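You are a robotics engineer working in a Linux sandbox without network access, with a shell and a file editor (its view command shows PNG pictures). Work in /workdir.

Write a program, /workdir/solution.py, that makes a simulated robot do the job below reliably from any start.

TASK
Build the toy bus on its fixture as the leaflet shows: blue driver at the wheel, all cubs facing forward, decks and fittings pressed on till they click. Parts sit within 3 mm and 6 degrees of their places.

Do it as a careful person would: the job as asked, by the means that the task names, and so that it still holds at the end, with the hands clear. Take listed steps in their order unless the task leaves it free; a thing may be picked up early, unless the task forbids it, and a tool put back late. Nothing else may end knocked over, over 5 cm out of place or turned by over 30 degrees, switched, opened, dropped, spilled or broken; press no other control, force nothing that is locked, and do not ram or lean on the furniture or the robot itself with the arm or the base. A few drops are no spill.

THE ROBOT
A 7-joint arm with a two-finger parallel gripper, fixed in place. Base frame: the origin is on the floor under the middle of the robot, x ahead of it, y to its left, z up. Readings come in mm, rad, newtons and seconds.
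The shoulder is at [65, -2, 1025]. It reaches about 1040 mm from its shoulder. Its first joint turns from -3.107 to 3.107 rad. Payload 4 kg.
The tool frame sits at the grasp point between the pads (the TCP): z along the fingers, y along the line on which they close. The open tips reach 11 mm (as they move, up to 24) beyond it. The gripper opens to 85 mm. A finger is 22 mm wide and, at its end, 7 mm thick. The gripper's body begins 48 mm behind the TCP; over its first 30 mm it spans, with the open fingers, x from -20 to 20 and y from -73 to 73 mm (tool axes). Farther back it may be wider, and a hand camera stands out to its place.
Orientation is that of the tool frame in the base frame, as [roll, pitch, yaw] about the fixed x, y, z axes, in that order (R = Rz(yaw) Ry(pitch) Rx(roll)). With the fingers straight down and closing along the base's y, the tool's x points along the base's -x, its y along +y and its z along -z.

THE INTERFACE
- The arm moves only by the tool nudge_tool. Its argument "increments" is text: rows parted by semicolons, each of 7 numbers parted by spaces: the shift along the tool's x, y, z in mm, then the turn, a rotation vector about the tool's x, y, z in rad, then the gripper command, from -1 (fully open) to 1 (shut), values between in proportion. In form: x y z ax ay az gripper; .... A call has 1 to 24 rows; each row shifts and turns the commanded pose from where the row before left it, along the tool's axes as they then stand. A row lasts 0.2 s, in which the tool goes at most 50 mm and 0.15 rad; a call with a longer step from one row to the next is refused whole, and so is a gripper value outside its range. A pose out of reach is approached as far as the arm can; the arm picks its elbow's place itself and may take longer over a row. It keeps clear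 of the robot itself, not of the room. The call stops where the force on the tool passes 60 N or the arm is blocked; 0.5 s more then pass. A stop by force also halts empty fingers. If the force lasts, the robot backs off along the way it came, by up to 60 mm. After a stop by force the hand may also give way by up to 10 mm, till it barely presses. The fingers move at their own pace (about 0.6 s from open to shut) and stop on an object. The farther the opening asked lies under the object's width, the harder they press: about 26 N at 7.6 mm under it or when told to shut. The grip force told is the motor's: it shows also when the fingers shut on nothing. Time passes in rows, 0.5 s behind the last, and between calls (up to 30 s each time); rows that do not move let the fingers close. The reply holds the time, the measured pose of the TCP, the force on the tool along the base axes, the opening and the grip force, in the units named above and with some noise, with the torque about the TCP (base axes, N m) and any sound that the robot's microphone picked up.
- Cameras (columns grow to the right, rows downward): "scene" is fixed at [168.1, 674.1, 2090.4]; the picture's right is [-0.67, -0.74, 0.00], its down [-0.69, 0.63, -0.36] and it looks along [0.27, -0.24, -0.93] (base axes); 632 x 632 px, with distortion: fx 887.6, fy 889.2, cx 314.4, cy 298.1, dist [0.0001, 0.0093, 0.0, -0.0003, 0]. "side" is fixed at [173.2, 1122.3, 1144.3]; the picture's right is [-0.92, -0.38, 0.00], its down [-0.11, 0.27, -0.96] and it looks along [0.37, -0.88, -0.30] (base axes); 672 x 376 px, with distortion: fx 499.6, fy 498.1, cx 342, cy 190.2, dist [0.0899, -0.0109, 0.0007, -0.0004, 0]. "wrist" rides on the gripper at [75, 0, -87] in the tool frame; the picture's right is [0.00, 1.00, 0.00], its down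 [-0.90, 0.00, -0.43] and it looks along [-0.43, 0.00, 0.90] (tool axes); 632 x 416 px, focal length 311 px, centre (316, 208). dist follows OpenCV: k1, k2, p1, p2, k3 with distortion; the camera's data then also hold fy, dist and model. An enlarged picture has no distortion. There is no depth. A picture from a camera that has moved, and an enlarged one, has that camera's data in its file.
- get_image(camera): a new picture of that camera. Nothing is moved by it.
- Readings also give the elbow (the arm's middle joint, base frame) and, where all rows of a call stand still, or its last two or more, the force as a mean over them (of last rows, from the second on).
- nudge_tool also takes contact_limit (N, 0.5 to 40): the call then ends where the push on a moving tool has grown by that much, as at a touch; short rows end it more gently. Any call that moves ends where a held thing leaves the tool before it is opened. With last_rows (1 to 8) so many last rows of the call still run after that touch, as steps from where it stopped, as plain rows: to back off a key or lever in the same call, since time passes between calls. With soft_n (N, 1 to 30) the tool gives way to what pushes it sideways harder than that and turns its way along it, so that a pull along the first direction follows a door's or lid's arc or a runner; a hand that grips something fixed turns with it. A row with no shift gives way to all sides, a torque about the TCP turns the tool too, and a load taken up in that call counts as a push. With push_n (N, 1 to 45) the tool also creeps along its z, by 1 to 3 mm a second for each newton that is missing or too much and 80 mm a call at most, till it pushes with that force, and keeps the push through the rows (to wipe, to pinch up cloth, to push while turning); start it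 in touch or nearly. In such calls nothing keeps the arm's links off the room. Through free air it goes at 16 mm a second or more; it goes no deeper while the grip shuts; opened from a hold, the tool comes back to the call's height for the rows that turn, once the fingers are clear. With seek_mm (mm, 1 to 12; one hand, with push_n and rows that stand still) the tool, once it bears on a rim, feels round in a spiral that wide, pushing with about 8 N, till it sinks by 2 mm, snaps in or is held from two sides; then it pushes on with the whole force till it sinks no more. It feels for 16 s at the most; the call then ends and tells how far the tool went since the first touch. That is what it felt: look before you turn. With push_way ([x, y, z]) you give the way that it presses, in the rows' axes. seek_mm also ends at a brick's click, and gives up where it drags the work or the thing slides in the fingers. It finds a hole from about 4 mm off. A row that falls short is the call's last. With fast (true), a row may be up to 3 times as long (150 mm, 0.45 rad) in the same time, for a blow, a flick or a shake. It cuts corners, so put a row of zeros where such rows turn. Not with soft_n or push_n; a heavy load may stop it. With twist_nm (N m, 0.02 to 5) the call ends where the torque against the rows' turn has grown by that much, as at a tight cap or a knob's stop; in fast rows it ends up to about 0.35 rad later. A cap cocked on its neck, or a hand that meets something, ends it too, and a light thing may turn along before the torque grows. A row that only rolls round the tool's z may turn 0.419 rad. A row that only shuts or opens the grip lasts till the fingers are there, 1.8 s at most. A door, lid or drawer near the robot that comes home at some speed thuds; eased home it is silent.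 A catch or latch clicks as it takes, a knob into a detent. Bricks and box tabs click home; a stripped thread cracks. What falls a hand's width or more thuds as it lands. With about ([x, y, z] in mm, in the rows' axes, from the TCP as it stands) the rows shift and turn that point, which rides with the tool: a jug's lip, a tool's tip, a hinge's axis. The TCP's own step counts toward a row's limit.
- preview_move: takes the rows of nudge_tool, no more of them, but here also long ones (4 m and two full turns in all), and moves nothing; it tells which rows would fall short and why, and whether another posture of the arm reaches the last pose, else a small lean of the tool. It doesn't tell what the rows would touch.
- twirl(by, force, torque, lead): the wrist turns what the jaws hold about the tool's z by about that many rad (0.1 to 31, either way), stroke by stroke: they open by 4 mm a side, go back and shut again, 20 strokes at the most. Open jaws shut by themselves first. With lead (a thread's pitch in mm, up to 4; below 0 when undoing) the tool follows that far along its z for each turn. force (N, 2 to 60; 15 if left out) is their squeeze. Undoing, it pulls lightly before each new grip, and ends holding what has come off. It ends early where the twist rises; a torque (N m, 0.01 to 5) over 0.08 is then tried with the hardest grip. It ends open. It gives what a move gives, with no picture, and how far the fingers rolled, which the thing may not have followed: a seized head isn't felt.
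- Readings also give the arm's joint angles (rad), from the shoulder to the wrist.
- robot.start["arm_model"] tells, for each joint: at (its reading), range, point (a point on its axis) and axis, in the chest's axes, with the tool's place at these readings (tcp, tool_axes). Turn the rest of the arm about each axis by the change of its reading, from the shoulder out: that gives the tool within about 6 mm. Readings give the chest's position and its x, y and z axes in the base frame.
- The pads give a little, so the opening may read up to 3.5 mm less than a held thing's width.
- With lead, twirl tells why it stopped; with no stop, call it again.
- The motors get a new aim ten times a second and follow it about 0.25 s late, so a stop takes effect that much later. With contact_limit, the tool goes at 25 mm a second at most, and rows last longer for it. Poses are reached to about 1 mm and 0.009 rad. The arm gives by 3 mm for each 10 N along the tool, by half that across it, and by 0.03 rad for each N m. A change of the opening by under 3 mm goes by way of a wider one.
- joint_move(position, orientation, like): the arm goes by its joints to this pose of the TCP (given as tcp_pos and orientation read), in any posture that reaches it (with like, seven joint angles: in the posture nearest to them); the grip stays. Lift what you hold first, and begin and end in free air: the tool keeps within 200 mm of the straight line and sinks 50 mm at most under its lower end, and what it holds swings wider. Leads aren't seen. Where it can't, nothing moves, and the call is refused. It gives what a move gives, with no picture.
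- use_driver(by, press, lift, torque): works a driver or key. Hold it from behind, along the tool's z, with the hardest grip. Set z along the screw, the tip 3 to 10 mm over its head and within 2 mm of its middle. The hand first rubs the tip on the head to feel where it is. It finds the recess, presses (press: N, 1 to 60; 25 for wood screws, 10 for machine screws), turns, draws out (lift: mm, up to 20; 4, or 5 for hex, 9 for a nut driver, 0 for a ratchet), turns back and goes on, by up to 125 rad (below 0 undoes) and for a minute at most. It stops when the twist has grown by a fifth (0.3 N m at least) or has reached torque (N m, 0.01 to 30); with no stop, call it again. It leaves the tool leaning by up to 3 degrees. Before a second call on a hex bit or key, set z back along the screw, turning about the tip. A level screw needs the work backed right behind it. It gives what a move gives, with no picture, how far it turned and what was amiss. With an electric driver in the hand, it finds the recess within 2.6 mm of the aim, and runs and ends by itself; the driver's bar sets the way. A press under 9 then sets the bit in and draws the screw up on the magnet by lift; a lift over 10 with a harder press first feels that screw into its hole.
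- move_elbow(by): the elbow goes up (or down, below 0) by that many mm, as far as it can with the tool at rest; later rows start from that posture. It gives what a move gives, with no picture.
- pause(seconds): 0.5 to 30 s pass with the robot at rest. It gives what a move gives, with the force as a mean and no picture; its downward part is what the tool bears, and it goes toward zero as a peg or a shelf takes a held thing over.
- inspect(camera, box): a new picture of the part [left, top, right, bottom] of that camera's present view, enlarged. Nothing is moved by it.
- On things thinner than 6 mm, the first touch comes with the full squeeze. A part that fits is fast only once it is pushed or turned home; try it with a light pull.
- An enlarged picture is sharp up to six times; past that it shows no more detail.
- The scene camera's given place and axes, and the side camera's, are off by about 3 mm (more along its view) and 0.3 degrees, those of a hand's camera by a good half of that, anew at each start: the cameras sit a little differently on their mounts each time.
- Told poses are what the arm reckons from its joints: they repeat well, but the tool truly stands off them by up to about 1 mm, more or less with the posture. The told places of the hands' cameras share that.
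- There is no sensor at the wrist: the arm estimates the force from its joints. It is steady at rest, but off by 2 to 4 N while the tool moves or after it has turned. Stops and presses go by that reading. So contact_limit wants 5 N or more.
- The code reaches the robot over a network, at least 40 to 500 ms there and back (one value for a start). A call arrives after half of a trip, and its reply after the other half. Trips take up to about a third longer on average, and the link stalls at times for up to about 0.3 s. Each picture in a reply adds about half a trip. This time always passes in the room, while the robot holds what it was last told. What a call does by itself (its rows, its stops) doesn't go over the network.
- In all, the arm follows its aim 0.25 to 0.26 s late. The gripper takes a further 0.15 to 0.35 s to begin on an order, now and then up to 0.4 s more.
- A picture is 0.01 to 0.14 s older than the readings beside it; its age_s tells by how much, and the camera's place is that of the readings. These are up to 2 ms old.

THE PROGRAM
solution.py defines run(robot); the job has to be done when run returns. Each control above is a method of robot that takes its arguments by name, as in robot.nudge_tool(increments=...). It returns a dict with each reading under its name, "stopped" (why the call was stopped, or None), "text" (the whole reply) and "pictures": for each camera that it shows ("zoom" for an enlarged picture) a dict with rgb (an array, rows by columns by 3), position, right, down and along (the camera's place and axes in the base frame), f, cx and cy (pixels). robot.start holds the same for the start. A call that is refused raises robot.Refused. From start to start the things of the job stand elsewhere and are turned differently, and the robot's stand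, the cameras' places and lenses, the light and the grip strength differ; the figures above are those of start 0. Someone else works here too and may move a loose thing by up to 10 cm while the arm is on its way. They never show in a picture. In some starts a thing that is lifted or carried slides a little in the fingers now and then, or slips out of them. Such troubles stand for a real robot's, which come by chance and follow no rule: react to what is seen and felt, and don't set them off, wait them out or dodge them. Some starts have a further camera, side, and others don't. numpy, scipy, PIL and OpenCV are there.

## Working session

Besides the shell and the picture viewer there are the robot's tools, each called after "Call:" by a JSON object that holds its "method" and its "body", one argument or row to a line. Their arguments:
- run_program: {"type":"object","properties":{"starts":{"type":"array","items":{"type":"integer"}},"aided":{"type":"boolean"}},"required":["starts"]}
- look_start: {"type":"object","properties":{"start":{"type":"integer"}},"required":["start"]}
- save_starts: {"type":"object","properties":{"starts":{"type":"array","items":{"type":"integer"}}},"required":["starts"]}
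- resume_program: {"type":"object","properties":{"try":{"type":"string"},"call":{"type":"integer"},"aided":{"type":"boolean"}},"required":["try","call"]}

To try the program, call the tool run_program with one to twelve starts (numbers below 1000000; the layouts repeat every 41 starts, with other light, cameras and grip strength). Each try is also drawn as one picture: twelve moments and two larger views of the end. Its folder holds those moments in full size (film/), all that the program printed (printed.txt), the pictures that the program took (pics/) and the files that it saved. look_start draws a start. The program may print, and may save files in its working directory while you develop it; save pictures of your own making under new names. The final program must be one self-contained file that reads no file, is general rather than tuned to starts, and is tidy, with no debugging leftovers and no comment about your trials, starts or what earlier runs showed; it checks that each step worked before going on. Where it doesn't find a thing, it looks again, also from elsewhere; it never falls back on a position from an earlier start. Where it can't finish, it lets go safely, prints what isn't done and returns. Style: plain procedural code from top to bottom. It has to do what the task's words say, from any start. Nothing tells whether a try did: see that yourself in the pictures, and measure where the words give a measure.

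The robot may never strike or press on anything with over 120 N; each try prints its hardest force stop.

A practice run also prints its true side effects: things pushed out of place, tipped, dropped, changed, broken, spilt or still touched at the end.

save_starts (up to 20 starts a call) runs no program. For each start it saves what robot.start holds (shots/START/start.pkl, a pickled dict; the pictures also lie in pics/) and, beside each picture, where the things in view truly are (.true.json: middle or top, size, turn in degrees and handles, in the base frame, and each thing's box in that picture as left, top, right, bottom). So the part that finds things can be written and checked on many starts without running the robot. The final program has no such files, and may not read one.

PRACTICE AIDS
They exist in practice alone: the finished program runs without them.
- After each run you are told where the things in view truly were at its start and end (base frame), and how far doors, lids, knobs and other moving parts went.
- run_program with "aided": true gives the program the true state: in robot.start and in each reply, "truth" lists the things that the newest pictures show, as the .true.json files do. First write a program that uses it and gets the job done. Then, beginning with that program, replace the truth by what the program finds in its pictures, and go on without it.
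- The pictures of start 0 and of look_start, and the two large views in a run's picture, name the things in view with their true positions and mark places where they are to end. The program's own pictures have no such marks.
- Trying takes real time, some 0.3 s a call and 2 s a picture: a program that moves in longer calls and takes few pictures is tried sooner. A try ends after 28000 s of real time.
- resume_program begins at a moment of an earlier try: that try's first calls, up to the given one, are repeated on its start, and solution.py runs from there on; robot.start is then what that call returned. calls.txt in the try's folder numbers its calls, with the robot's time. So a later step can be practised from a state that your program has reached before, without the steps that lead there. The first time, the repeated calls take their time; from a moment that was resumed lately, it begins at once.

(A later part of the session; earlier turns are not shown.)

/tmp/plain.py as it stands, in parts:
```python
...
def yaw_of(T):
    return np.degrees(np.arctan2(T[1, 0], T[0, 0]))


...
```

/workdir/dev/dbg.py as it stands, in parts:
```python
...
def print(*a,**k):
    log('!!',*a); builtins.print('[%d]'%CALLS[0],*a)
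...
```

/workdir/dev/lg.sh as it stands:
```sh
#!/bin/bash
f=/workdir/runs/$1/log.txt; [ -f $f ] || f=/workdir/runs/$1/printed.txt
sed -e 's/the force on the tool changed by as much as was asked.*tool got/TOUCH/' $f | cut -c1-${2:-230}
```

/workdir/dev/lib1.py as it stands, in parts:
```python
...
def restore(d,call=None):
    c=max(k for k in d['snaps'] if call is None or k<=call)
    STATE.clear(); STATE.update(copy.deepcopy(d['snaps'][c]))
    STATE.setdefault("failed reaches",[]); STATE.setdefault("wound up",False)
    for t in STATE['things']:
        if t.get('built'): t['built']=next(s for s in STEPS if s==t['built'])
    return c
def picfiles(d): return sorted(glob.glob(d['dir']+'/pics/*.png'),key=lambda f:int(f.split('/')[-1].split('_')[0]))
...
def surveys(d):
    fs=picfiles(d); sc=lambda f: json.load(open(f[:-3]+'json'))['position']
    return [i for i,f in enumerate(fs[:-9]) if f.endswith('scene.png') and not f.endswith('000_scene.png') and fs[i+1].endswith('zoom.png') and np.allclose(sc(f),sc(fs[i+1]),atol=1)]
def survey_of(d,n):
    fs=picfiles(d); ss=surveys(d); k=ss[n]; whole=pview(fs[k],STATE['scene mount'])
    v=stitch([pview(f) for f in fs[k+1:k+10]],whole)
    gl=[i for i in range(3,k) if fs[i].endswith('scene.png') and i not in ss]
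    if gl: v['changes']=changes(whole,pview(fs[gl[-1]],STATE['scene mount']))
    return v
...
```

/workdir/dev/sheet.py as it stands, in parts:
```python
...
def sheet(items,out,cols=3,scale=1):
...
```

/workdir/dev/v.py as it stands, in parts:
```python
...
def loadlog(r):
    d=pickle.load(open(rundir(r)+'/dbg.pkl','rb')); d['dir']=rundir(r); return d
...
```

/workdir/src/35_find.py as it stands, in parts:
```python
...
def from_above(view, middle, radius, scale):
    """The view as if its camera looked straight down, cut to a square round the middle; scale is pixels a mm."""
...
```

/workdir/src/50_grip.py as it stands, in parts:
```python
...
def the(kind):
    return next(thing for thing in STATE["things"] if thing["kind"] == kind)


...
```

Call:
{"method": "run_program", "body": {
  "starts": [64,65,66,67,69,83,85,86,88,89,91,92]
}}

```text
start 64: the program ran to its end; ended at 1550 s after 780 calls; force stops 0; side effects: none; picture: runs/027_start64/film.png
truly, at the start (base frame, mm): bus chassis middle [440.0, 674.0, 750.0], turned -77.0 degrees; ballast weight middle [600.0, 514.0, 746.0], turned 86.0 degrees; wheel set middle [465.0, 136.0, 763.0], turned -90.0 degrees; wheel set middle [465.0, 74.0, 763.0], turned -90.0 degrees; windscreen middle [626.0, 352.0, 755.0], turned -120.0 degrees; blue driver cub middle [627.0, 402.0, 761.0], turned 110.0 degrees; green passenger cub middle [613.0, 194.0, 761.0], turned 22.0 degrees; green passenger cub middle [682.0, 355.0, 761.0], turned 105.0 degrees; orange passenger cub middle [736.0, 174.0, 761.0], turned 36.0 degrees; orange passenger cub middle [609.0, 93.0, 761.0], turned -91.0 degrees; orange passenger cub middle [657.0, 24.0, 761.0], turned -91.0 degrees; lower deck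 middle [534.0, 606.0, 759.0], turned -93.0 degrees; steering wheel middle [425.0, 364.0, 748.0], turned 11.0 degrees; deck pillar middle [452.0, 262.0, 765.0], turned -61.0 degrees; deck pillar middle [533.0, 141.0, 765.0], turned -12.0 degrees; deck pillar middle [335.0, 203.0, 765.0], turned 166.0 degrees
truly, at the end (base frame, mm): bus chassis middle [551.0, 340.0, 766.0], turned -90.0 degrees; ballast weight middle [551.0, 341.0, 770.0], turned 91.0 degrees; wheel set middle [550.0, 393.0, 771.0], turned -89.0 degrees; wheel set middle [551.0, 288.0, 771.0], turned -89.0 degrees; windscreen middle [551.0, 310.0, 859.0], turned -90.0 degrees; blue driver cub middle [551.0, 322.0, 803.0], turned 0.0 degrees; green passenger cub middle [551.0, 357.0, 803.0], turned -1.0 degrees; green passenger cub middle [550.0, 392.0, 803.0], turned 0.0 degrees; orange passenger cub middle [551.0, 395.0, 861.0], turned -1.0 degrees; orange passenger cub middle [551.0, 362.0, 861.0], turned 1.0 degrees; orange passenger cub middle [551.0, 329.0, 861.0], turned 1.0 degrees; lower deck middle [551.0, 340.0, 783.0], turned -90.0 degrees; steering wheel middle [551.0, 299.0, 802.0], turned -91.0 degrees; deck pillar middle [531.0, 416.0, 819.0], turned -3.0 degrees; deck pillar middle [569.0, 416.0, 819.0], turned 14.0 degrees; deck pillar middle [532.0, 296.0, 819.0], turned -134.0 degrees
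[780] The bus is built.
[780] END pics 197 t=1550 cpu 139

start 65: the program ran to its end; ended at 1505 s after 742 calls; force stops 0; side effects: none; picture: runs/027_start65/film.png
truly, at the start (base frame, mm): bus chassis middle [394.0, 284.0, 750.0], turned 38.0 degrees; ballast weight middle [343.0, 113.0, 746.0], turned -129.0 degrees; wheel set middle [465.0, -64.0, 763.0], turned -90.0 degrees; wheel set middle [465.0, -126.0, 763.0], turned -90.0 degrees; windscreen middle [639.0, 47.0, 755.0], turned 17.0 degrees; blue driver cub middle [625.0, 204.0, 761.0], turned 38.0 degrees; green passenger cub middle [645.0, 126.0, 761.0], turned 117.0 degrees; green passenger cub middle [688.0, 78.0, 761.0], turned -100.0 degrees; orange passenger cub middle [579.0, -4.0, 761.0], turned 126.0 degrees; orange passenger cub middle [693.0, -67.0, 761.0], turned 117.0 degrees; orange passenger cub middle [687.0, -125.0, 761.0], turned 125.0 degrees; lower deck middle [545.0, 415.0, 759.0], turned -90.0 degrees; steering wheel middle [533.0, 285.0, 748.0], turned 24.0 degrees; deck pillar middle [420.0, 99.0, 765.0], turned -112.0 degrees; deck pillar middle [646.0, -80.0, 765.0], turned -93.0 degrees; deck pillar middle [633.0, -43.0, 765.0], turned 177.0 degrees
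truly, at the end (base frame, mm): bus chassis middle [550.0, 140.0, 766.0], turned -90.0 degrees; ballast weight middle [550.0, 141.0, 770.0], turned -90.0 degrees; wheel set middle [550.0, 192.0, 771.0], turned 90.0 degrees; wheel set middle [550.0, 88.0, 771.0], turned 90.0 degrees; windscreen middle [550.0, 109.0, 859.0], turned 90.0 degrees; blue driver cub middle [550.0, 122.0, 803.0], turned 1.0 degrees; green passenger cub middle [550.0, 192.0, 803.0], turned -1.0 degrees; green passenger cub middle [551.0, 157.0, 803.0], turned 1.0 degrees; orange passenger cub middle [549.0, 195.0, 861.0], turned 0.0 degrees; orange passenger cub middle [550.0, 162.0, 861.0], turned -1.0 degrees; orange passenger cub middle [550.0, 129.0, 861.0], turned 0.0 degrees; lower deck middle [550.0, 140.0, 783.0], turned -90.0 degrees; steering wheel middle [550.0, 99.0, 802.0], turned -91.0 degrees; deck pillar middle [531.0, 216.0, 819.0], turned -143.0 degrees; deck pillar middle [531.0, 96.0, 819.0], turned -122.0 degrees; deck pillar middle [569.0, 216.0, 819.0], turned -163.0 degrees
[37] Setback: the chassis has been moved
[49] STOCK call 38 - 49 lacking {} gone [] new ['chassis [381, 227, 740] 0.87']
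[742] The bus is built.
[742] END pics 201 t=1504 cpu 141

start 66: the program ran to its end; ended at 1248 s after 709 calls; force stops 0; side effects: none; picture: runs/027_start66/film.png
truly, at the start (base frame, mm): bus chassis middle [387.0, 363.0, 750.0], turned -71.0 degrees; ballast weight middle [396.0, 107.0, 746.0], turned -65.0 degrees; wheel set middle [465.0, -14.0, 763.0], turned -90.0 degrees; wheel set middle [465.0, -76.0, 763.0], turned -90.0 degrees; windscreen middle [353.0, 235.0, 755.0], turned 120.0 degrees; blue driver cub middle [661.0, 256.0, 761.0], turned -4.0 degrees; green passenger cub middle [721.0, 185.0, 761.0], turned -5.0 degrees; green passenger cub middle [623.0, 170.0, 761.0], turned -109.0 degrees; orange passenger cub middle [664.0, 104.0, 761.0], turned -161.0 degrees; orange passenger cub middle [573.0, -83.0, 761.0], turned 105.0 degrees; orange passenger cub middle [620.0, -77.0, 761.0], turned 177.0 degrees; lower deck middle [545.0, 440.0, 759.0], turned -92.0 degrees; steering wheel middle [446.0, 193.0, 748.0], turned 52.0 degrees; deck pillar middle [690.0, -125.0, 765.0], turned 154.0 degrees; deck pillar middle [398.0, 208.0, 765.0], turned -135.0 degrees; deck pillar middle [665.0, 146.0, 765.0], turned -4.0 degrees
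truly, at the end (base frame, mm): bus chassis middle [551.0, 190.0, 766.0], turned -90.0 degrees; ballast weight middle [551.0, 190.0, 770.0], turned -89.0 degrees; wheel set middle [550.0, 242.0, 771.0], turned 90.0 degrees; wheel set middle [551.0, 138.0, 771.0], turned 91.0 degrees; windscreen middle [551.0, 159.0, 859.0], turned 90.0 degrees; blue driver cub middle [551.0, 171.0, 803.0], turned 0.0 degrees; green passenger cub middle [551.0, 207.0, 803.0], turned 0.0 degrees; green passenger cub middle [550.0, 242.0, 803.0], turned 0.0 degrees; orange passenger cub middle [551.0, 245.0, 861.0], turned 0.0 degrees; orange passenger cub middle [550.0, 212.0, 861.0], turned 0.0 degrees; orange passenger cub middle [551.0, 179.0, 861.0], turned 0.0 degrees; lower deck middle [551.0, 190.0, 783.0], turned -90.0 degrees; steering wheel middle [551.0, 149.0, 802.0], turned 30.0 degrees; deck pillar middle [570.0, 146.0, 819.0], turned -152.0 degrees; deck pillar middle [532.0, 146.0, 819.0], turned 160.0 degrees; deck pillar middle [531.0, 266.0, 819.0], turned -34.0 degrees
[709] The bus is built.
[709] END pics 187 t=1248 cpu 135

start 67: the program ran to its end; ended at 1592 s after 817 calls; force stops 0; side effects: none; picture: runs/027_start67/film.png
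truly, at the start (base frame, mm): bus chassis middle [442.0, 658.0, 750.0], turned 84.0 degrees; ballast weight middle [665.0, 425.0, 746.0], turned 115.0 degrees; wheel set middle [465.0, 136.0, 763.0], turned -90.0 degrees; wheel set middle [465.0, 74.0, 763.0], turned -90.0 degrees; windscreen middle [475.0, 368.0, 755.0], turned -96.0 degrees; blue driver cub middle [664.0, 279.0, 761.0], turned 10.0 degrees; green passenger cub middle [717.0, 407.0, 761.0], turned 175.0 degrees; green passenger cub middle [487.0, 272.0, 761.0], turned 20.0 degrees; orange passenger cub middle [705.0, 175.0, 761.0], turned -19.0 degrees; orange passenger cub middle [628.0, 147.0, 761.0], turned -178.0 degrees; orange passenger cub middle [614.0, -4.0, 761.0], turned 176.0 degrees; lower deck middle [531.0, 565.0, 759.0], turned -83.0 degrees; steering wheel middle [438.0, 299.0, 748.0], turned 115.0 degrees; deck pillar middle [721.0, 68.0, 765.0], turned 167.0 degrees; deck pillar middle [432.0, -42.0, 765.0], turned 23.0 degrees; deck pillar middle [613.0, 397.0, 765.0], turned 91.0 degrees
truly, at the end (base frame, mm): bus chassis middle [550.0, 340.0, 766.0], turned -90.0 degrees; ballast weight middle [551.0, 340.0, 770.0], turned 90.0 degrees; wheel set middle [551.0, 392.0, 771.0], turned -90.0 degrees; wheel set middle [551.0, 288.0, 771.0], turned -90.0 degrees; windscreen middle [551.0, 309.0, 859.0], turned 90.0 degrees; blue driver cub middle [550.0, 322.0, 803.0], turned -1.0 degrees; green passenger cub middle [551.0, 356.0, 803.0], turned 0.0 degrees; green passenger cub middle [551.0, 391.0, 803.0], turned 1.0 degrees; orange passenger cub middle [550.0, 362.0, 861.0], turned -1.0 degrees; orange passenger cub middle [551.0, 394.0, 861.0], turned 0.0 degrees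; orange passenger cub middle [551.0, 328.0, 861.0], turned -1.0 degrees; lower deck middle [550.0, 340.0, 783.0], turned -90.0 degrees; steering wheel middle [550.0, 299.0, 802.0], turned 31.0 degrees; deck pillar middle [569.0, 416.0, 819.0], turned -159.0 degrees; deck pillar middle [531.0, 296.0, 819.0], turned 17.0 degrees; deck pillar middle [531.0, 416.0, 819.0], turned 17.0 degrees
[817] The bus is built.
[817] END pics 207 t=1592 cpu 186

start 69: the program ran to its end; ended at 1333 s after 771 calls; force stops 0; side effects: none; picture: runs/027_start69/film.png
truly, at the start (base frame, mm): bus chassis middle [404.0, 532.0, 750.0], turned -95.0 degrees; ballast weight middle [390.0, 251.0, 746.0], turned 125.0 degrees; wheel set middle [415.0, 86.0, 763.0], turned -90.0 degrees; wheel set middle [415.0, 24.0, 763.0], turned -90.0 degrees; windscreen middle [314.0, 500.0, 755.0], turned -127.0 degrees; blue driver cub middle [665.0, 357.0, 761.0], turned -113.0 degrees; green passenger cub middle [594.0, 254.0, 761.0], turned 71.0 degrees; green passenger cub middle [573.0, 330.0, 761.0], turned 109.0 degrees; orange passenger cub middle [631.0, 210.0, 761.0], turned -174.0 degrees; orange passenger cub middle [533.0, 76.0, 761.0], turned -66.0 degrees; orange passenger cub middle [708.0, 57.0, 761.0], turned 37.0 degrees; lower deck middle [487.0, 523.0, 759.0], turned -94.0 degrees; steering wheel middle [343.0, 306.0, 748.0], turned -118.0 degrees; deck pillar middle [316.0, 76.0, 765.0], turned -141.0 degrees; deck pillar middle [734.0, -42.0, 765.0], turned -113.0 degrees; deck pillar middle [634.0, -99.0, 765.0], turned -114.0 degrees
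truly, at the end (base frame, mm): bus chassis middle [501.0, 290.0, 766.0], turned -90.0 degrees; ballast weight middle [501.0, 291.0, 770.0], turned 90.0 degrees; wheel set middle [501.0, 342.0, 771.0], turned -90.0 degrees; wheel set middle [501.0, 238.0, 771.0], turned -90.0 degrees; windscreen middle [501.0, 259.0, 859.0], turned -90.0 degrees; blue driver cub middle [501.0, 272.0, 803.0], turned 0.0 degrees; green passenger cub middle [501.0, 342.0, 803.0], turned 0.0 degrees; green passenger cub middle [501.0, 306.0, 803.0], turned 1.0 degrees; orange passenger cub middle [500.0, 345.0, 861.0], turned 0.0 degrees; orange passenger cub middle [501.0, 312.0, 861.0], turned 0.0 degrees; orange passenger cub middle [501.0, 279.0, 861.0], turned 0.0 degrees; lower deck middle [501.0, 290.0, 783.0], turned -90.0 degrees; steering wheel middle [501.0, 249.0, 802.0], turned 149.0 degrees; deck pillar middle [519.0, 366.0, 819.0], turned -139.0 degrees; deck pillar middle [482.0, 246.0, 819.0], turned 13.0 degrees; deck pillar middle [520.0, 246.0, 819.0], turned -86.0 degrees
[484] Setback: the arm was stopped in row 13: the held thing left the tool; the commanded pose is now the measured one
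[497] STOCK call 486 - 497 lacking {} gone [] new ['pillar [657, 98, 740] 0.63']
[771] The bus is built.
[771] END pics 206 t=1333 cpu 131

start 83: the program ran to its end; ended at 972 s after 640 calls; force stops 0; side effects: none; picture: runs/027_start83/film.png
truly, at the start (base frame, mm): bus chassis middle [334.0, 550.0, 750.0], turned 27.0 degrees; ballast weight middle [327.0, 144.0, 746.0], turned -53.0 degrees; wheel set middle [415.0, 36.0, 763.0], turned -90.0 degrees; wheel set middle [415.0, -26.0, 763.0], turned -90.0 degrees; windscreen middle [547.0, 592.0, 755.0], turned -57.0 degrees; blue driver cub middle [580.0, 329.0, 761.0], turned -105.0 degrees; green passenger cub middle [613.0, 246.0, 761.0], turned -13.0 degrees; green passenger cub middle [641.0, 148.0, 761.0], turned -35.0 degrees; orange passenger cub middle [580.0, 168.0, 761.0], turned -166.0 degrees; orange passenger cub middle [541.0, 46.0, 761.0], turned 163.0 degrees; orange passenger cub middle [595.0, -25.0, 761.0], turned 180.0 degrees; lower deck middle [468.0, 458.0, 759.0], turned -93.0 degrees; steering wheel middle [327.0, 328.0, 748.0], turned -62.0 degrees; deck pillar middle [358.0, 199.0, 765.0], turned -114.0 degrees; deck pillar middle [632.0, -110.0, 765.0], turned 166.0 degrees; deck pillar middle [489.0, -67.0, 765.0], turned 24.0 degrees
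truly, at the end (base frame, mm): bus chassis middle [501.0, 240.0, 766.0], turned -90.0 degrees; ballast weight middle [501.0, 240.0, 770.0], turned -90.0 degrees; wheel set middle [500.0, 292.0, 771.0], turned -90.0 degrees; wheel set middle [501.0, 188.0, 771.0], turned 90.0 degrees; windscreen middle [547.0, 592.0, 755.0], turned -57.0 degrees; blue driver cub middle [580.0, 329.0, 761.0], turned -105.0 degrees; green passenger cub middle [692.0, 251.0, 752.0], turned -66.0 degrees; green passenger cub middle [501.0, 292.0, 803.0], turned 0.0 degrees; orange passenger cub middle [580.0, 168.0, 761.0], turned -166.0 degrees; orange passenger cub middle [541.0, 46.0, 761.0], turned 163.0 degrees; orange passenger cub middle [595.0, -25.0, 761.0], turned 180.0 degrees; lower deck middle [501.0, 240.0, 783.0], turned -90.0 degrees; steering wheel middle [501.0, 199.0, 802.0], turned -91.0 degrees; deck pillar middle [358.0, 199.0, 765.0], turned -114.0 degrees; deck pillar middle [632.0, -110.0, 765.0], turned 166.0 degrees; deck pillar middle [489.0, -67.0, 765.0], turned 24.0 degrees
[238] Setback: the cub isn't where it was
[294] STOCK call 239 - 294 lacking {'cub': 1} gone [] new []
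[352] Setback: the cub or the fixture isn't to be found
[406] STOCK call 353 - 406 lacking {'cub': 1} gone [] new []
[406] Setback: the cub or the fixture isn't to be found
[466] STOCK call 407 - 466 lacking {'cub': 1} gone [] new []
[466] Setback: the cub or the fixture isn't to be found
[524] STOCK call 467 - 524 lacking {'cub': 1} gone [] new []
[524] Setback: the cub or the fixture isn't to be found
[579] STOCK call 525 - 579 lacking {'cub': 1} gone [] new []
[579] Setback: the cub or the fixture isn't to be found
[637] STOCK call 580 - 637 lacking {'cub': 1} gone [] new []
[637] Setback: the cub or the fixture isn't to be found
[640] Not done: cub, cub, bonnet, flower, pillar, pillar, pillar, pillar, upper deck, windscreen, cub, cub, cub
[640] END pics 277 t=972 cpu 117

start 85: the program ran to its end; ended at 1344 s after 709 calls; force stops 0; side effects: none; picture: runs/027_start85/film.png
truly, at the start (base frame, mm): bus chassis middle [379.0, 356.0, 750.0], turned -99.0 degrees; ballast weight middle [425.0, 129.0, 746.0], turned -54.0 degrees; wheel set middle [465.0, -14.0, 763.0], turned -90.0 degrees; wheel set middle [465.0, -76.0, 763.0], turned -90.0 degrees; windscreen middle [520.0, 338.0, 755.0], turned -20.0 degrees; blue driver cub middle [677.0, 177.0, 761.0], turned -30.0 degrees; green passenger cub middle [630.0, 156.0, 761.0], turned -178.0 degrees; green passenger cub middle [680.0, 128.0, 761.0], turned -80.0 degrees; orange passenger cub middle [629.0, 70.0, 761.0], turned 92.0 degrees; orange passenger cub middle [675.0, -49.0, 761.0], turned -10.0 degrees; orange passenger cub middle [558.0, -27.0, 761.0], turned -180.0 degrees; lower deck middle [522.0, 475.0, 759.0], turned -78.0 degrees; steering wheel middle [491.0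, 172.0, 748.0], turned -93.0 degrees; deck pillar middle [627.0, 280.0, 765.0], turned -75.0 degrees; deck pillar middle [605.0, -101.0, 765.0], turned 152.0 degrees; deck pillar middle [477.0, 71.0, 765.0], turned 108.0 degrees
truly, at the end (base frame, mm): bus chassis middle [551.0, 190.0, 766.0], turned -90.0 degrees; ballast weight middle [551.0, 190.0, 770.0], turned -90.0 degrees; wheel set middle [551.0, 242.0, 771.0], turned 90.0 degrees; wheel set middle [550.0, 138.0, 771.0], turned 90.0 degrees; windscreen middle [550.0, 159.0, 859.0], turned 90.0 degrees; blue driver cub middle [550.0, 172.0, 803.0], turned 0.0 degrees; green passenger cub middle [551.0, 242.0, 803.0], turned 0.0 degrees; green passenger cub middle [551.0, 207.0, 803.0], turned 0.0 degrees; orange passenger cub middle [551.0, 245.0, 861.0], turned 0.0 degrees; orange passenger cub middle [551.0, 179.0, 861.0], turned -1.0 degrees; orange passenger cub middle [550.0, 212.0, 861.0], turned -1.0 degrees; lower deck middle [551.0, 190.0, 783.0], turned -90.0 degrees; steering wheel middle [550.0, 149.0, 802.0], turned -90.0 degrees; deck pillar middle [532.0, 266.0, 819.0], turned -21.0 degrees; deck pillar middle [531.0, 146.0, 819.0], turned 129.0 degrees; deck pillar middle [570.0, 266.0, 819.0], turned 133.0 degrees
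[709] The bus is built.
[709] END pics 187 t=1344 cpu 137

start 86: the program ran to its end; ended at 1465 s after 784 calls; force stops 0; side effects: none; picture: runs/027_start86/film.png
truly, at the start (base frame, mm): bus chassis middle [420.0, 609.0, 750.0], turned 72.0 degrees; ballast weight middle [513.0, 467.0, 746.0], turned -57.0 degrees; wheel set middle [515.0, 86.0, 763.0], turned -90.0 degrees; wheel set middle [515.0, 24.0, 763.0], turned -90.0 degrees; windscreen middle [669.0, 159.0, 755.0], turned 171.0 degrees; blue driver cub middle [745.0, 298.0, 761.0], turned 158.0 degrees; green passenger cub middle [691.0, 343.0, 761.0], turned 16.0 degrees; green passenger cub middle [747.0, 349.0, 761.0], turned -112.0 degrees; orange passenger cub middle [671.0, 240.0, 761.0], turned -98.0 degrees; orange passenger cub middle [677.0, 106.0, 761.0], turned 136.0 degrees; orange passenger cub middle [671.0, 49.0, 761.0], turned -163.0 degrees; lower deck middle [619.0, 532.0, 759.0], turned -73.0 degrees; steering wheel middle [458.0, 351.0, 748.0], turned 176.0 degrees; deck pillar middle [515.0, 302.0, 765.0], turned 178.0 degrees; deck pillar middle [460.0, -83.0, 765.0], turned -86.0 degrees; deck pillar middle [649.0, -37.0, 765.0], turned 172.0 degrees
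truly, at the end (base frame, mm): bus chassis middle [601.0, 290.0, 766.0], turned -90.0 degrees; ballast weight middle [601.0, 290.0, 770.0], turned -90.0 degrees; wheel set middle [601.0, 342.0, 771.0], turned -90.0 degrees; wheel set middle [602.0, 239.0, 771.0], turned -90.0 degrees; windscreen middle [601.0, 259.0, 859.0], turned -90.0 degrees; blue driver cub middle [601.0, 272.0, 803.0], turned -1.0 degrees; green passenger cub middle [600.0, 342.0, 803.0], turned -2.0 degrees; green passenger cub middle [601.0, 306.0, 803.0], turned 0.0 degrees; orange passenger cub middle [601.0, 345.0, 861.0], turned -2.0 degrees; orange passenger cub middle [601.0, 312.0, 861.0], turned 0.0 degrees; orange passenger cub middle [601.0, 278.0, 861.0], turned -1.0 degrees; lower deck middle [601.0, 290.0, 783.0], turned -90.0 degrees; steering wheel middle [601.0, 249.0, 802.0], turned 149.0 degrees; deck pillar middle [582.0, 366.0, 819.0], turned -124.0 degrees; deck pillar middle [620.0, 246.0, 819.0], turned -27.0 degrees; deck pillar middle [582.0, 246.0, 819.0], turned 146.0 degrees
[784] The bus is built.
[784] END pics 201 t=1465 cpu 182

start 88: the program ran to its end; ended at 1554 s after 855 calls; force stops 0; side effects: none; picture: runs/027_start88/film.png
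truly, at the start (base frame, mm): bus chassis middle [441.0, 459.0, 750.0], turned 5.0 degrees; ballast weight middle [684.0, 396.0, 746.0], turned 77.0 degrees; wheel set middle [515.0, 36.0, 763.0], turned -90.0 degrees; wheel set middle [515.0, -26.0, 763.0], turned -90.0 degrees; windscreen middle [780.0, 310.0, 755.0], turned 156.0 degrees; blue driver cub middle [705.0, 332.0, 761.0], turned 77.0 degrees; green passenger cub middle [681.0, 171.0, 761.0], turned -75.0 degrees; green passenger cub middle [748.0, 157.0, 761.0], turned -62.0 degrees; orange passenger cub middle [707.0, 46.0, 761.0], turned 22.0 degrees; orange passenger cub middle [675.0, -1.0, 761.0], turned -176.0 degrees; orange passenger cub middle [768.0, 1.0, 761.0], turned -66.0 degrees; lower deck middle [584.0, 513.0, 759.0], turned -91.0 degrees; steering wheel middle [452.0, 281.0, 748.0], turned -165.0 degrees; deck pillar middle [716.0, -17.0, 765.0], turned -57.0 degrees; deck pillar middle [678.0, 126.0, 765.0], turned -82.0 degrees; deck pillar middle [710.0, 287.0, 765.0], turned 90.0 degrees
truly, at the end (base frame, mm): bus chassis middle [601.0, 240.0, 766.0], turned -90.0 degrees; ballast weight middle [600.0, 240.0, 770.0], turned 90.0 degrees; wheel set middle [601.0, 292.0, 771.0], turned -90.0 degrees; wheel set middle [600.0, 188.0, 771.0], turned 90.0 degrees; windscreen middle [601.0, 209.0, 859.0], turned -90.0 degrees; blue driver cub middle [601.0, 221.0, 803.0], turned 0.0 degrees; green passenger cub middle [601.0, 291.0, 803.0], turned -1.0 degrees; green passenger cub middle [600.0, 256.0, 803.0], turned 0.0 degrees; orange passenger cub middle [601.0, 295.0, 861.0], turned 0.0 degrees; orange passenger cub middle [600.0, 262.0, 861.0], turned -1.0 degrees;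 orange passenger cub middle [600.0, 228.0, 861.0], turned 0.0 degrees; lower deck middle [601.0, 240.0, 783.0], turned -90.0 degrees; steering wheel middle [601.0, 199.0, 802.0], turned 151.0 degrees; deck pillar middle [582.0, 196.0, 819.0], turned 169.0 degrees; deck pillar middle [619.0, 316.0, 819.0], turned -51.0 degrees; deck pillar middle [581.0, 316.0, 819.0], turned 93.0 degrees
[348] Setback: the bonnet has been moved
[360] STOCK call 349 - 360 lacking {} gone [] new ['bonnet [509, 191, 762] 0.80 LEAN 156']
[507] Setback: the arm was stopped in row 12: the held thing left the tool; the commanded pose is now the measured one
[520] STOCK call 509 - 520 lacking {} gone [] new ['pillar [639, 66, 747] 0.90 LEAN 90']
[855] The bus is built.
[855] END pics 235 t=1554 cpu 178

start 89: the program ran to its end; ended at 1500 s after 799 calls; force stops 0; side effects: none; picture: runs/027_start89/film.png
truly, at the start (base frame, mm): bus chassis middle [363.0, 346.0, 750.0], turned 88.0 degrees; ballast weight middle [358.0, 115.0, 746.0], turned -156.0 degrees; wheel set middle [365.0, -64.0, 763.0], turned -90.0 degrees; wheel set middle [365.0, -126.0, 763.0], turned -90.0 degrees; windscreen middle [549.0, 226.0, 755.0], turned -57.0 degrees; blue driver cub middle [466.0, 297.0, 761.0], turned 96.0 degrees; green passenger cub middle [526.0, 167.0, 761.0], turned -174.0 degrees; green passenger cub middle [521.0, 35.0, 761.0], turned -57.0 degrees; orange passenger cub middle [576.0, 87.0, 761.0], turned -74.0 degrees; orange passenger cub middle [443.0, -53.0, 761.0], turned 69.0 degrees; orange passenger cub middle [589.0, -99.0, 761.0], turned 16.0 degrees; lower deck middle [453.0, 430.0, 759.0], turned -98.0 degrees; steering wheel middle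 [339.0, 207.0, 748.0], turned 141.0 degrees; deck pillar middle [569.0, 140.0, 765.0], turned -41.0 degrees; deck pillar middle [232.0, 23.0, 765.0], turned -130.0 degrees; deck pillar middle [324.0, -199.0, 765.0], turned -71.0 degrees
truly, at the end (base frame, mm): bus chassis middle [450.0, 140.0, 766.0], turned -90.0 degrees; ballast weight middle [450.0, 141.0, 770.0], turned -89.0 degrees; wheel set middle [449.0, 192.0, 771.0], turned 91.0 degrees; wheel set middle [450.0, 88.0, 771.0], turned 90.0 degrees; windscreen middle [449.0, 110.0, 859.0], turned 90.0 degrees; blue driver cub middle [449.0, 121.0, 803.0], turned 0.0 degrees; green passenger cub middle [449.0, 192.0, 803.0], turned 0.0 degrees; green passenger cub middle [450.0, 156.0, 803.0], turned 0.0 degrees; orange passenger cub middle [449.0, 195.0, 861.0], turned 0.0 degrees; orange passenger cub middle [449.0, 161.0, 861.0], turned -2.0 degrees; orange passenger cub middle [450.0, 129.0, 861.0], turned 0.0 degrees; lower deck middle [450.0, 140.0, 783.0], turned -90.0 degrees; steering wheel middle [450.0, 99.0, 802.0], turned 149.0 degrees; deck pillar middle [430.0, 216.0, 819.0], turned 20.0 degrees; deck pillar middle [468.0, 216.0, 819.0], turned -105.0 degrees; deck pillar middle [469.0, 96.0, 819.0], turned -45.0 degrees
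[681] Setback: the arm was stopped in row 11: the held thing left the tool; the commanded pose is now the measured one
[695] STOCK call 683 - 695 lacking {} gone [] new ['cub [545, 29, 751] 0.71 LEAN 87']
[799] The bus is built.
[799] END pics 216 t=1500 cpu 190

start 91: the program ran to its end; ended at 1456 s after 800 calls; force stops 0; side effects: none; picture: runs/027_start91/film.png
truly, at the start (base frame, mm): bus chassis middle [309.0, 326.0, 750.0], turned -109.0 degrees; ballast weight middle [600.0, 437.0, 746.0], turned 174.0 degrees; wheel set middle [415.0, 136.0, 763.0], turned -90.0 degrees; wheel set middle [415.0, 74.0, 763.0], turned -90.0 degrees; windscreen middle [426.0, 530.0, 755.0], turned 68.0 degrees; blue driver cub middle [660.0, 476.0, 761.0], turned 62.0 degrees; green passenger cub middle [638.0, 331.0, 761.0], turned 166.0 degrees; green passenger cub middle [592.0, 250.0, 761.0], turned 72.0 degrees; orange passenger cub middle [596.0, 161.0, 761.0], turned -100.0 degrees; orange passenger cub middle [545.0, 82.0, 761.0], turned 88.0 degrees; orange passenger cub middle [675.0, 28.0, 761.0], turned -72.0 degrees; lower deck middle [498.0, 594.0, 759.0], turned -96.0 degrees; steering wheel middle [432.0, 373.0, 748.0], turned -86.0 degrees; deck pillar middle [695.0, 128.0, 765.0], turned 113.0 degrees; deck pillar middle [399.0, 243.0, 765.0], turned 40.0 degrees; deck pillar middle [347.0, -11.0, 765.0], turned 147.0 degrees
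truly, at the end (base frame, mm): bus chassis middle [500.0, 340.0, 766.0], turned -90.0 degrees; ballast weight middle [501.0, 340.0, 770.0], turned -90.0 degrees; wheel set middle [500.0, 392.0, 771.0], turned -90.0 degrees; wheel set middle [501.0, 288.0, 771.0], turned -90.0 degrees; windscreen middle [501.0, 309.0, 859.0], turned 90.0 degrees; blue driver cub middle [501.0, 322.0, 803.0], turned 0.0 degrees; green passenger cub middle [500.0, 391.0, 803.0], turned 0.0 degrees; green passenger cub middle [501.0, 356.0, 803.0], turned 0.0 degrees; orange passenger cub middle [500.0, 394.0, 861.0], turned 0.0 degrees; orange passenger cub middle [501.0, 361.0, 861.0], turned 0.0 degrees; orange passenger cub middle [501.0, 329.0, 861.0], turned 1.0 degrees; lower deck middle [500.0, 340.0, 783.0], turned -90.0 degrees; steering wheel middle [501.0, 299.0, 802.0], turned -89.0 degrees; deck pillar middle [519.0, 416.0, 819.0], turned 122.0 degrees; deck pillar middle [481.0, 416.0, 819.0], turned 101.0 degrees; deck pillar middle [520.0, 296.0, 819.0], turned 174.0 degrees
[251] Setback: the cub has been moved
[263] STOCK call 252 - 263 lacking {} gone [] new ['cub [580, 188, 740] 0.75']
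[800] The bus is built.
[800] END pics 211 t=1456 cpu 157

start 92: the program ran to its end; ended at 1337 s after 715 calls; force stops 0; side effects: none; picture: runs/027_start92/film.png
truly, at the start (base frame, mm): bus chassis middle [316.0, 460.0, 750.0], turned 57.0 degrees; ballast weight middle [262.0, 287.0, 746.0], turned -149.0 degrees; wheel set middle [365.0, -14.0, 763.0], turned -90.0 degrees; wheel set middle [365.0, -76.0, 763.0], turned -90.0 degrees; windscreen middle [497.0, -16.0, 755.0], turned 154.0 degrees; blue driver cub middle [526.0, 233.0, 761.0], turned 57.0 degrees; green passenger cub middle [564.0, 137.0, 761.0], turned 57.0 degrees; green passenger cub middle [612.0, 213.0, 761.0], turned -97.0 degrees; orange passenger cub middle [599.0, 27.0, 761.0], turned -180.0 degrees; orange passenger cub middle [478.0, -84.0, 761.0], turned 58.0 degrees; orange passenger cub middle [625.0, -81.0, 761.0], turned -81.0 degrees; lower deck middle [443.0, 413.0, 759.0], turned -94.0 degrees; steering wheel middle [333.0, 234.0, 748.0], turned 102.0 degrees; deck pillar middle [374.0, 153.0, 765.0], turned -1.0 degrees; deck pillar middle [422.0, -135.0, 765.0], turned -149.0 degrees; deck pillar middle [445.0, 36.0, 765.0], turned 166.0 degrees
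truly, at the end (base frame, mm): bus chassis middle [450.0, 190.0, 766.0], turned -90.0 degrees; ballast weight middle [450.0, 190.0, 770.0], turned -90.0 degrees; wheel set middle [450.0, 242.0, 771.0], turned 90.0 degrees; wheel set middle [450.0, 138.0, 771.0], turned 90.0 degrees; windscreen middle [450.0, 159.0, 859.0], turned -90.0 degrees; blue driver cub middle [450.0, 171.0, 803.0], turned -1.0 degrees; green passenger cub middle [450.0, 241.0, 803.0], turned 0.0 degrees; green passenger cub middle [450.0, 207.0, 803.0], turned 0.0 degrees; orange passenger cub middle [450.0, 245.0, 861.0], turned 0.0 degrees; orange passenger cub middle [450.0, 211.0, 861.0], turned 1.0 degrees; orange passenger cub middle [451.0, 178.0, 861.0], turned 0.0 degrees; lower deck middle [450.0, 190.0, 783.0], turned -90.0 degrees; steering wheel middle [450.0, 149.0, 802.0], turned 30.0 degrees; deck pillar middle [431.0, 266.0, 819.0], turned -1.0 degrees; deck pillar middle [469.0, 146.0, 819.0], turned -90.0 degrees; deck pillar middle [469.0, 266.0, 819.0], turned 172.0 degrees
[715] The bus is built.
[715] END pics 189 t=1337 cpu 136
```

```bash
cd /workdir; dev/lg.sh 027_start83 | grep -v move_elbow | awk '/STEP 6 /,0' | head -60; echo; dev/lg.sh 027_start88 | grep -v move_elbow | awk '/STEP 9 /,/STEP 10 /'
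```

```text
STEP 6 ('cub', 'green', 'lower deck', (-52, 0, 18)) call 232 t=415 cpu 39
  fit[238] look_over cub a=0.00 d= [ 5.59  1.79  0.96 -0.    0.   80.22]
  fit[238] FREE look_over cub a=0.10 d= [-28.82 -20.74  -1.75 102.37 -48.65 -56.44]
     lean 106 bottom 6.8
!! Setback: the cub isn't where it was
!! STOCK call 239 - 294 lacking {'cub': 1} gone [] new []
  fit[300] look_over cub a=0.65 d= [-0.17 -0.32  1.21 -0.   -0.    0.5 ]
  pick cub [641.43 148.01 740.13] yaw -124.7 lean 0 tilt 0 w 25.2 37.2 room 5.7 to [500.6  292.17 782.43] lean 0 {'blue': 0.0, 'green': 1.62, 'orange': 0.0}
  fit[306] reach_for cub a=0.71 d= [-0.59 -0.09  0.    0.   -0.    0.  ]
  fit[311] in_hand cub a=0.63 d= [-0.22  0.05  0.33 -0.    0.32 -0.  ]
  held w=25.2 f=31.0
  fit[315] in_hand cub a=0.74 d= [ 0.21  0.07 -0.19 -0.64  0.37  0.56]
    [318]  stopped in row 18: TOUCH tcp [500.5 292.4 823. ] w 25.2 
  pressed 9: off [-0.1  -0.11 -0.5 ] F [-1.4 -1.4  0.4]
  fit[326] check_fit cub a=0.70 d= [ 0.72  0.37  1.    0.3  -0.11 -0.37]
STEP 7 ('cub', 'green', 'lower deck', (-17, 0, 18)) call 326 t=581 cpu 92
  fit[333] look_over cub a=0.69 d= [-0.18 -0.29  0.75 -0.   -0.   -1.  ]
  fit[339] look_over cub a=0.69 d= [-0.13  0.19  0.72 -0.   -0.   -0.33]
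  fit[346] look_over cub a=0.63 d= [-0.02 -0.33  0.79 -0.   -0.    0.07]
  fit[352] look_over cub a=0.71 d= [-0.38 -0.58  0.69 -0.   -0.    0.02]
!! Setback: the cub or the fixture isn't to be found
!! STOCK call 353 - 406 lacking {'cub': 1} gone [] new []
!! Setback: the cub or the fixture isn't to be found
!! STOCK call 407 - 466 lacking {'cub': 1} gone [] new []
!! Setback: the cub or the fixture isn't to be found
!! STOCK call 467 - 524 lacking {'cub': 1} gone [] new []
!! Setback: the cub or the fixture isn't to be found
!! STOCK call 525 - 579 lacking {'cub': 1} gone [] new []
!! Setback: the cub or the fixture isn't to be found
!! STOCK call 580 - 637 lacking {'cub': 1} gone [] new []
!! Setback: the cub or the fixture isn't to be found
!! Not done: cub, cub, bonnet, flower, pillar, pillar, pillar, pillar, upper deck, windscreen, cub, cub, cub
!! END pics 277 t=972 cpu 117

STEP 9 ('bonnet', None, 'lower deck', (68.5, 0, 30)) call 336 t=592 cpu 61
  fit[342] look_over bonnet a=0.66 d= [-0.65  0.65  0.39  0.    0.    0.27]
  pick bonnet [470.46 149.59 740.31] yaw 113.2 lean 0 tilt 0 w 47.9 59.9 room 6.0 to [600.06 170.7  794.61] lean 0 
  fit[348] reach_for bonnet a=0.03 d= [ 3.17  0.96 -0.   -0.   -0.    0.01]
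!! Setback: the bonnet has been moved
!! STOCK call 349 - 360 lacking {} gone [] new ['bonnet [509, 191, 762] 0.80 LEAN 156']
  fit[366] look_over bonnet a=0.33 d= [ 0.38  1.28 -0.93  0.    0.    2.55]
  fit[366] FREE look_over bonnet a=0.68 d= [  -2.      0.37    0.66   71.46 -145.15   22.68]
     lean 1 bottom 0.2
  pick bonnet [510.99 190.48 740.61] yaw 115.7 lean 0 tilt 12 w 47.9 59.9 room 3.0 to [600.06 170.7  794.61] lean 0 
  fit[372] reach_for bonnet a=0.75 d= [ 0.34  0.2  -0.    0.    0.   -0.04]
  fit[377] in_hand bonnet a=0.83 d= [-0.14 -0.03  0.46 -0.   -2.18  0.  ]
  held w=47.9 f=36.3
  fit[380] in_hand bonnet a=0.80 d= [-0.18  0.05  0.82 -0.    1.41  0.  ]
    [384]  heard: snap | stopped in row 16: TOUCH tcp [600.  170.7 820.9] w 47.9 
  pressed 9: off [-0.06  0.56  0.6 ] F [ 0.3 -1.4  1.5]
  fit[392] check_fit bonnet a=0.70 d= [-0.06 -0.1   0.55  1.24 -1.61  0.3 ]
STEP 10 ('flower', None, 'bonnet', (1.4, 0, 15.2)) call 392 t=696 cpu 82
```

View /workdir/runs/027_start83/film.png

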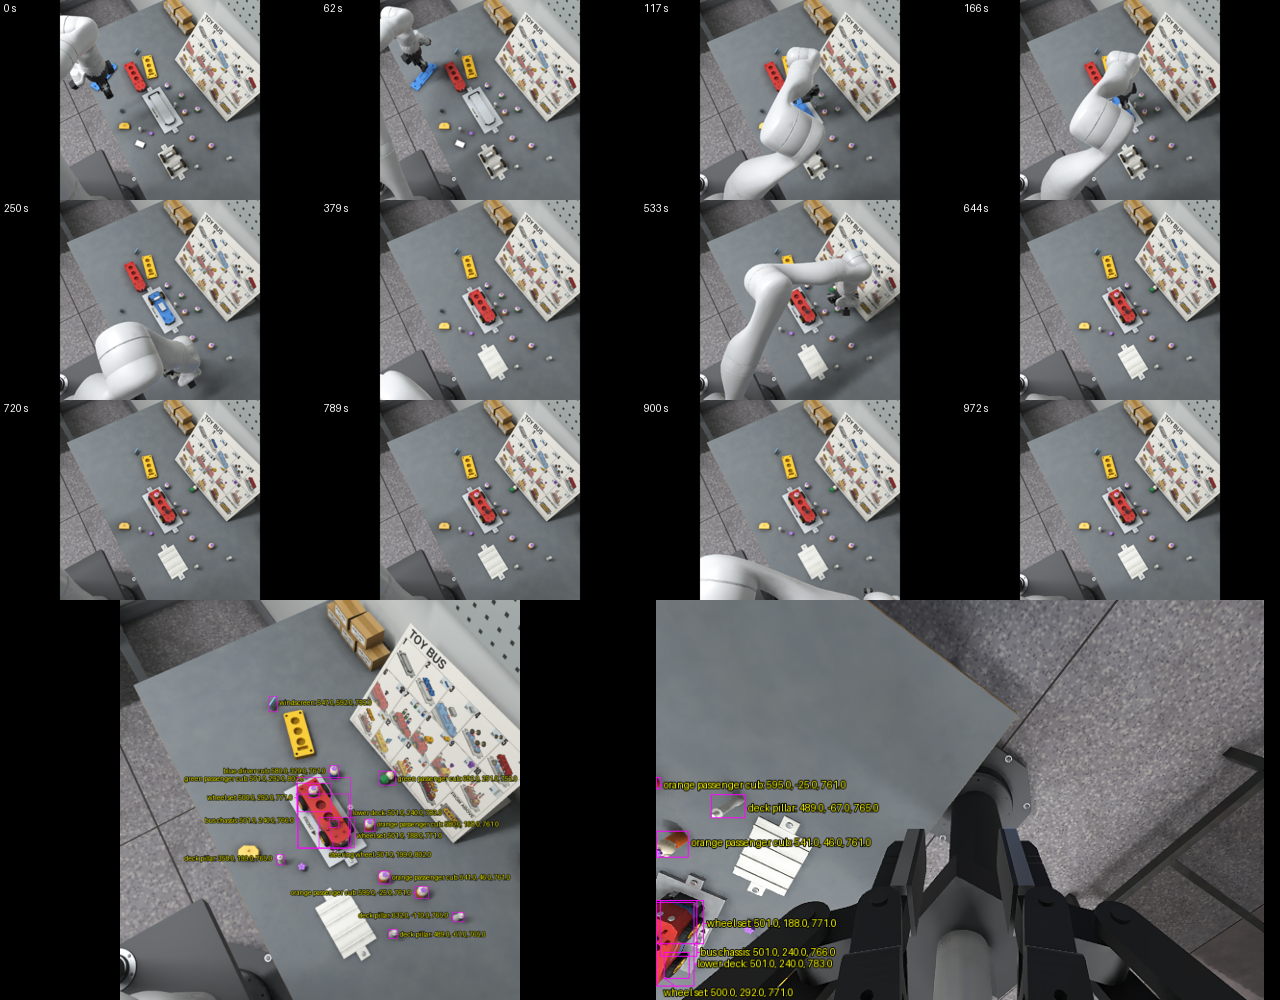

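```bash
cd /workdir && cat dev/sheet.py | head -30; cat > dev/x2.py <<'E'
exec(open('/workdir/dev/lib1.py').read())
d=loadlog('027_start83'); restore(d,239)
print(the('leaflet')['T'][:3,3],yaw_of(the('leaflet')['T']))
fs=picfiles(d); ss=surveys(d); print(ss,len(fs))
it=[]
for n in range(min(6,len(ss))):
    v=survey_of(d,n); top=from_above(v,np.array([670,250,740.]),90,3)
    it.append(('survey %d %s'%(n,fs[ss[n]].split('/')[-1]),top['rgb']))
sheet(it,'/workdir/dev/m1.png',3,1)
E
python3 dev/x2.py
```

```text
import numpy as np, cv2
def sheet(items,out,cols=3,scale=1):
    ims=[cv2.resize(im[:,:,::-1].copy(),None,fx=scale,fy=scale,interpolation=cv2.INTER_AREA if scale<1 else cv2.INTER_CUBIC) for _,im in items]
    H=max(i.shape[0] for i in ims)+2; W=max(i.shape[1] for i in ims)+2
    rows=(len(ims)+cols-1)//cols
    M=np.zeros((rows*H,cols*W,3),np.uint8)
    for i,((k,_),im) in enumerate(zip(items,ims)):
        cv2.putText(im,str(k),(5,15),0,0.5,(0,255,255))
        M[i//cols*H:i//cols*H+im.shape[0],i%cols*W:i%cols*W+im.shape[1]]=im
    cv2.imwrite(out,M)
[718.28 240.4  740.43] 4.02640759555621
[3, 72, 82, 120, 130, 152, 162, 184, 194, 216, 226, 248, 258] 280
```

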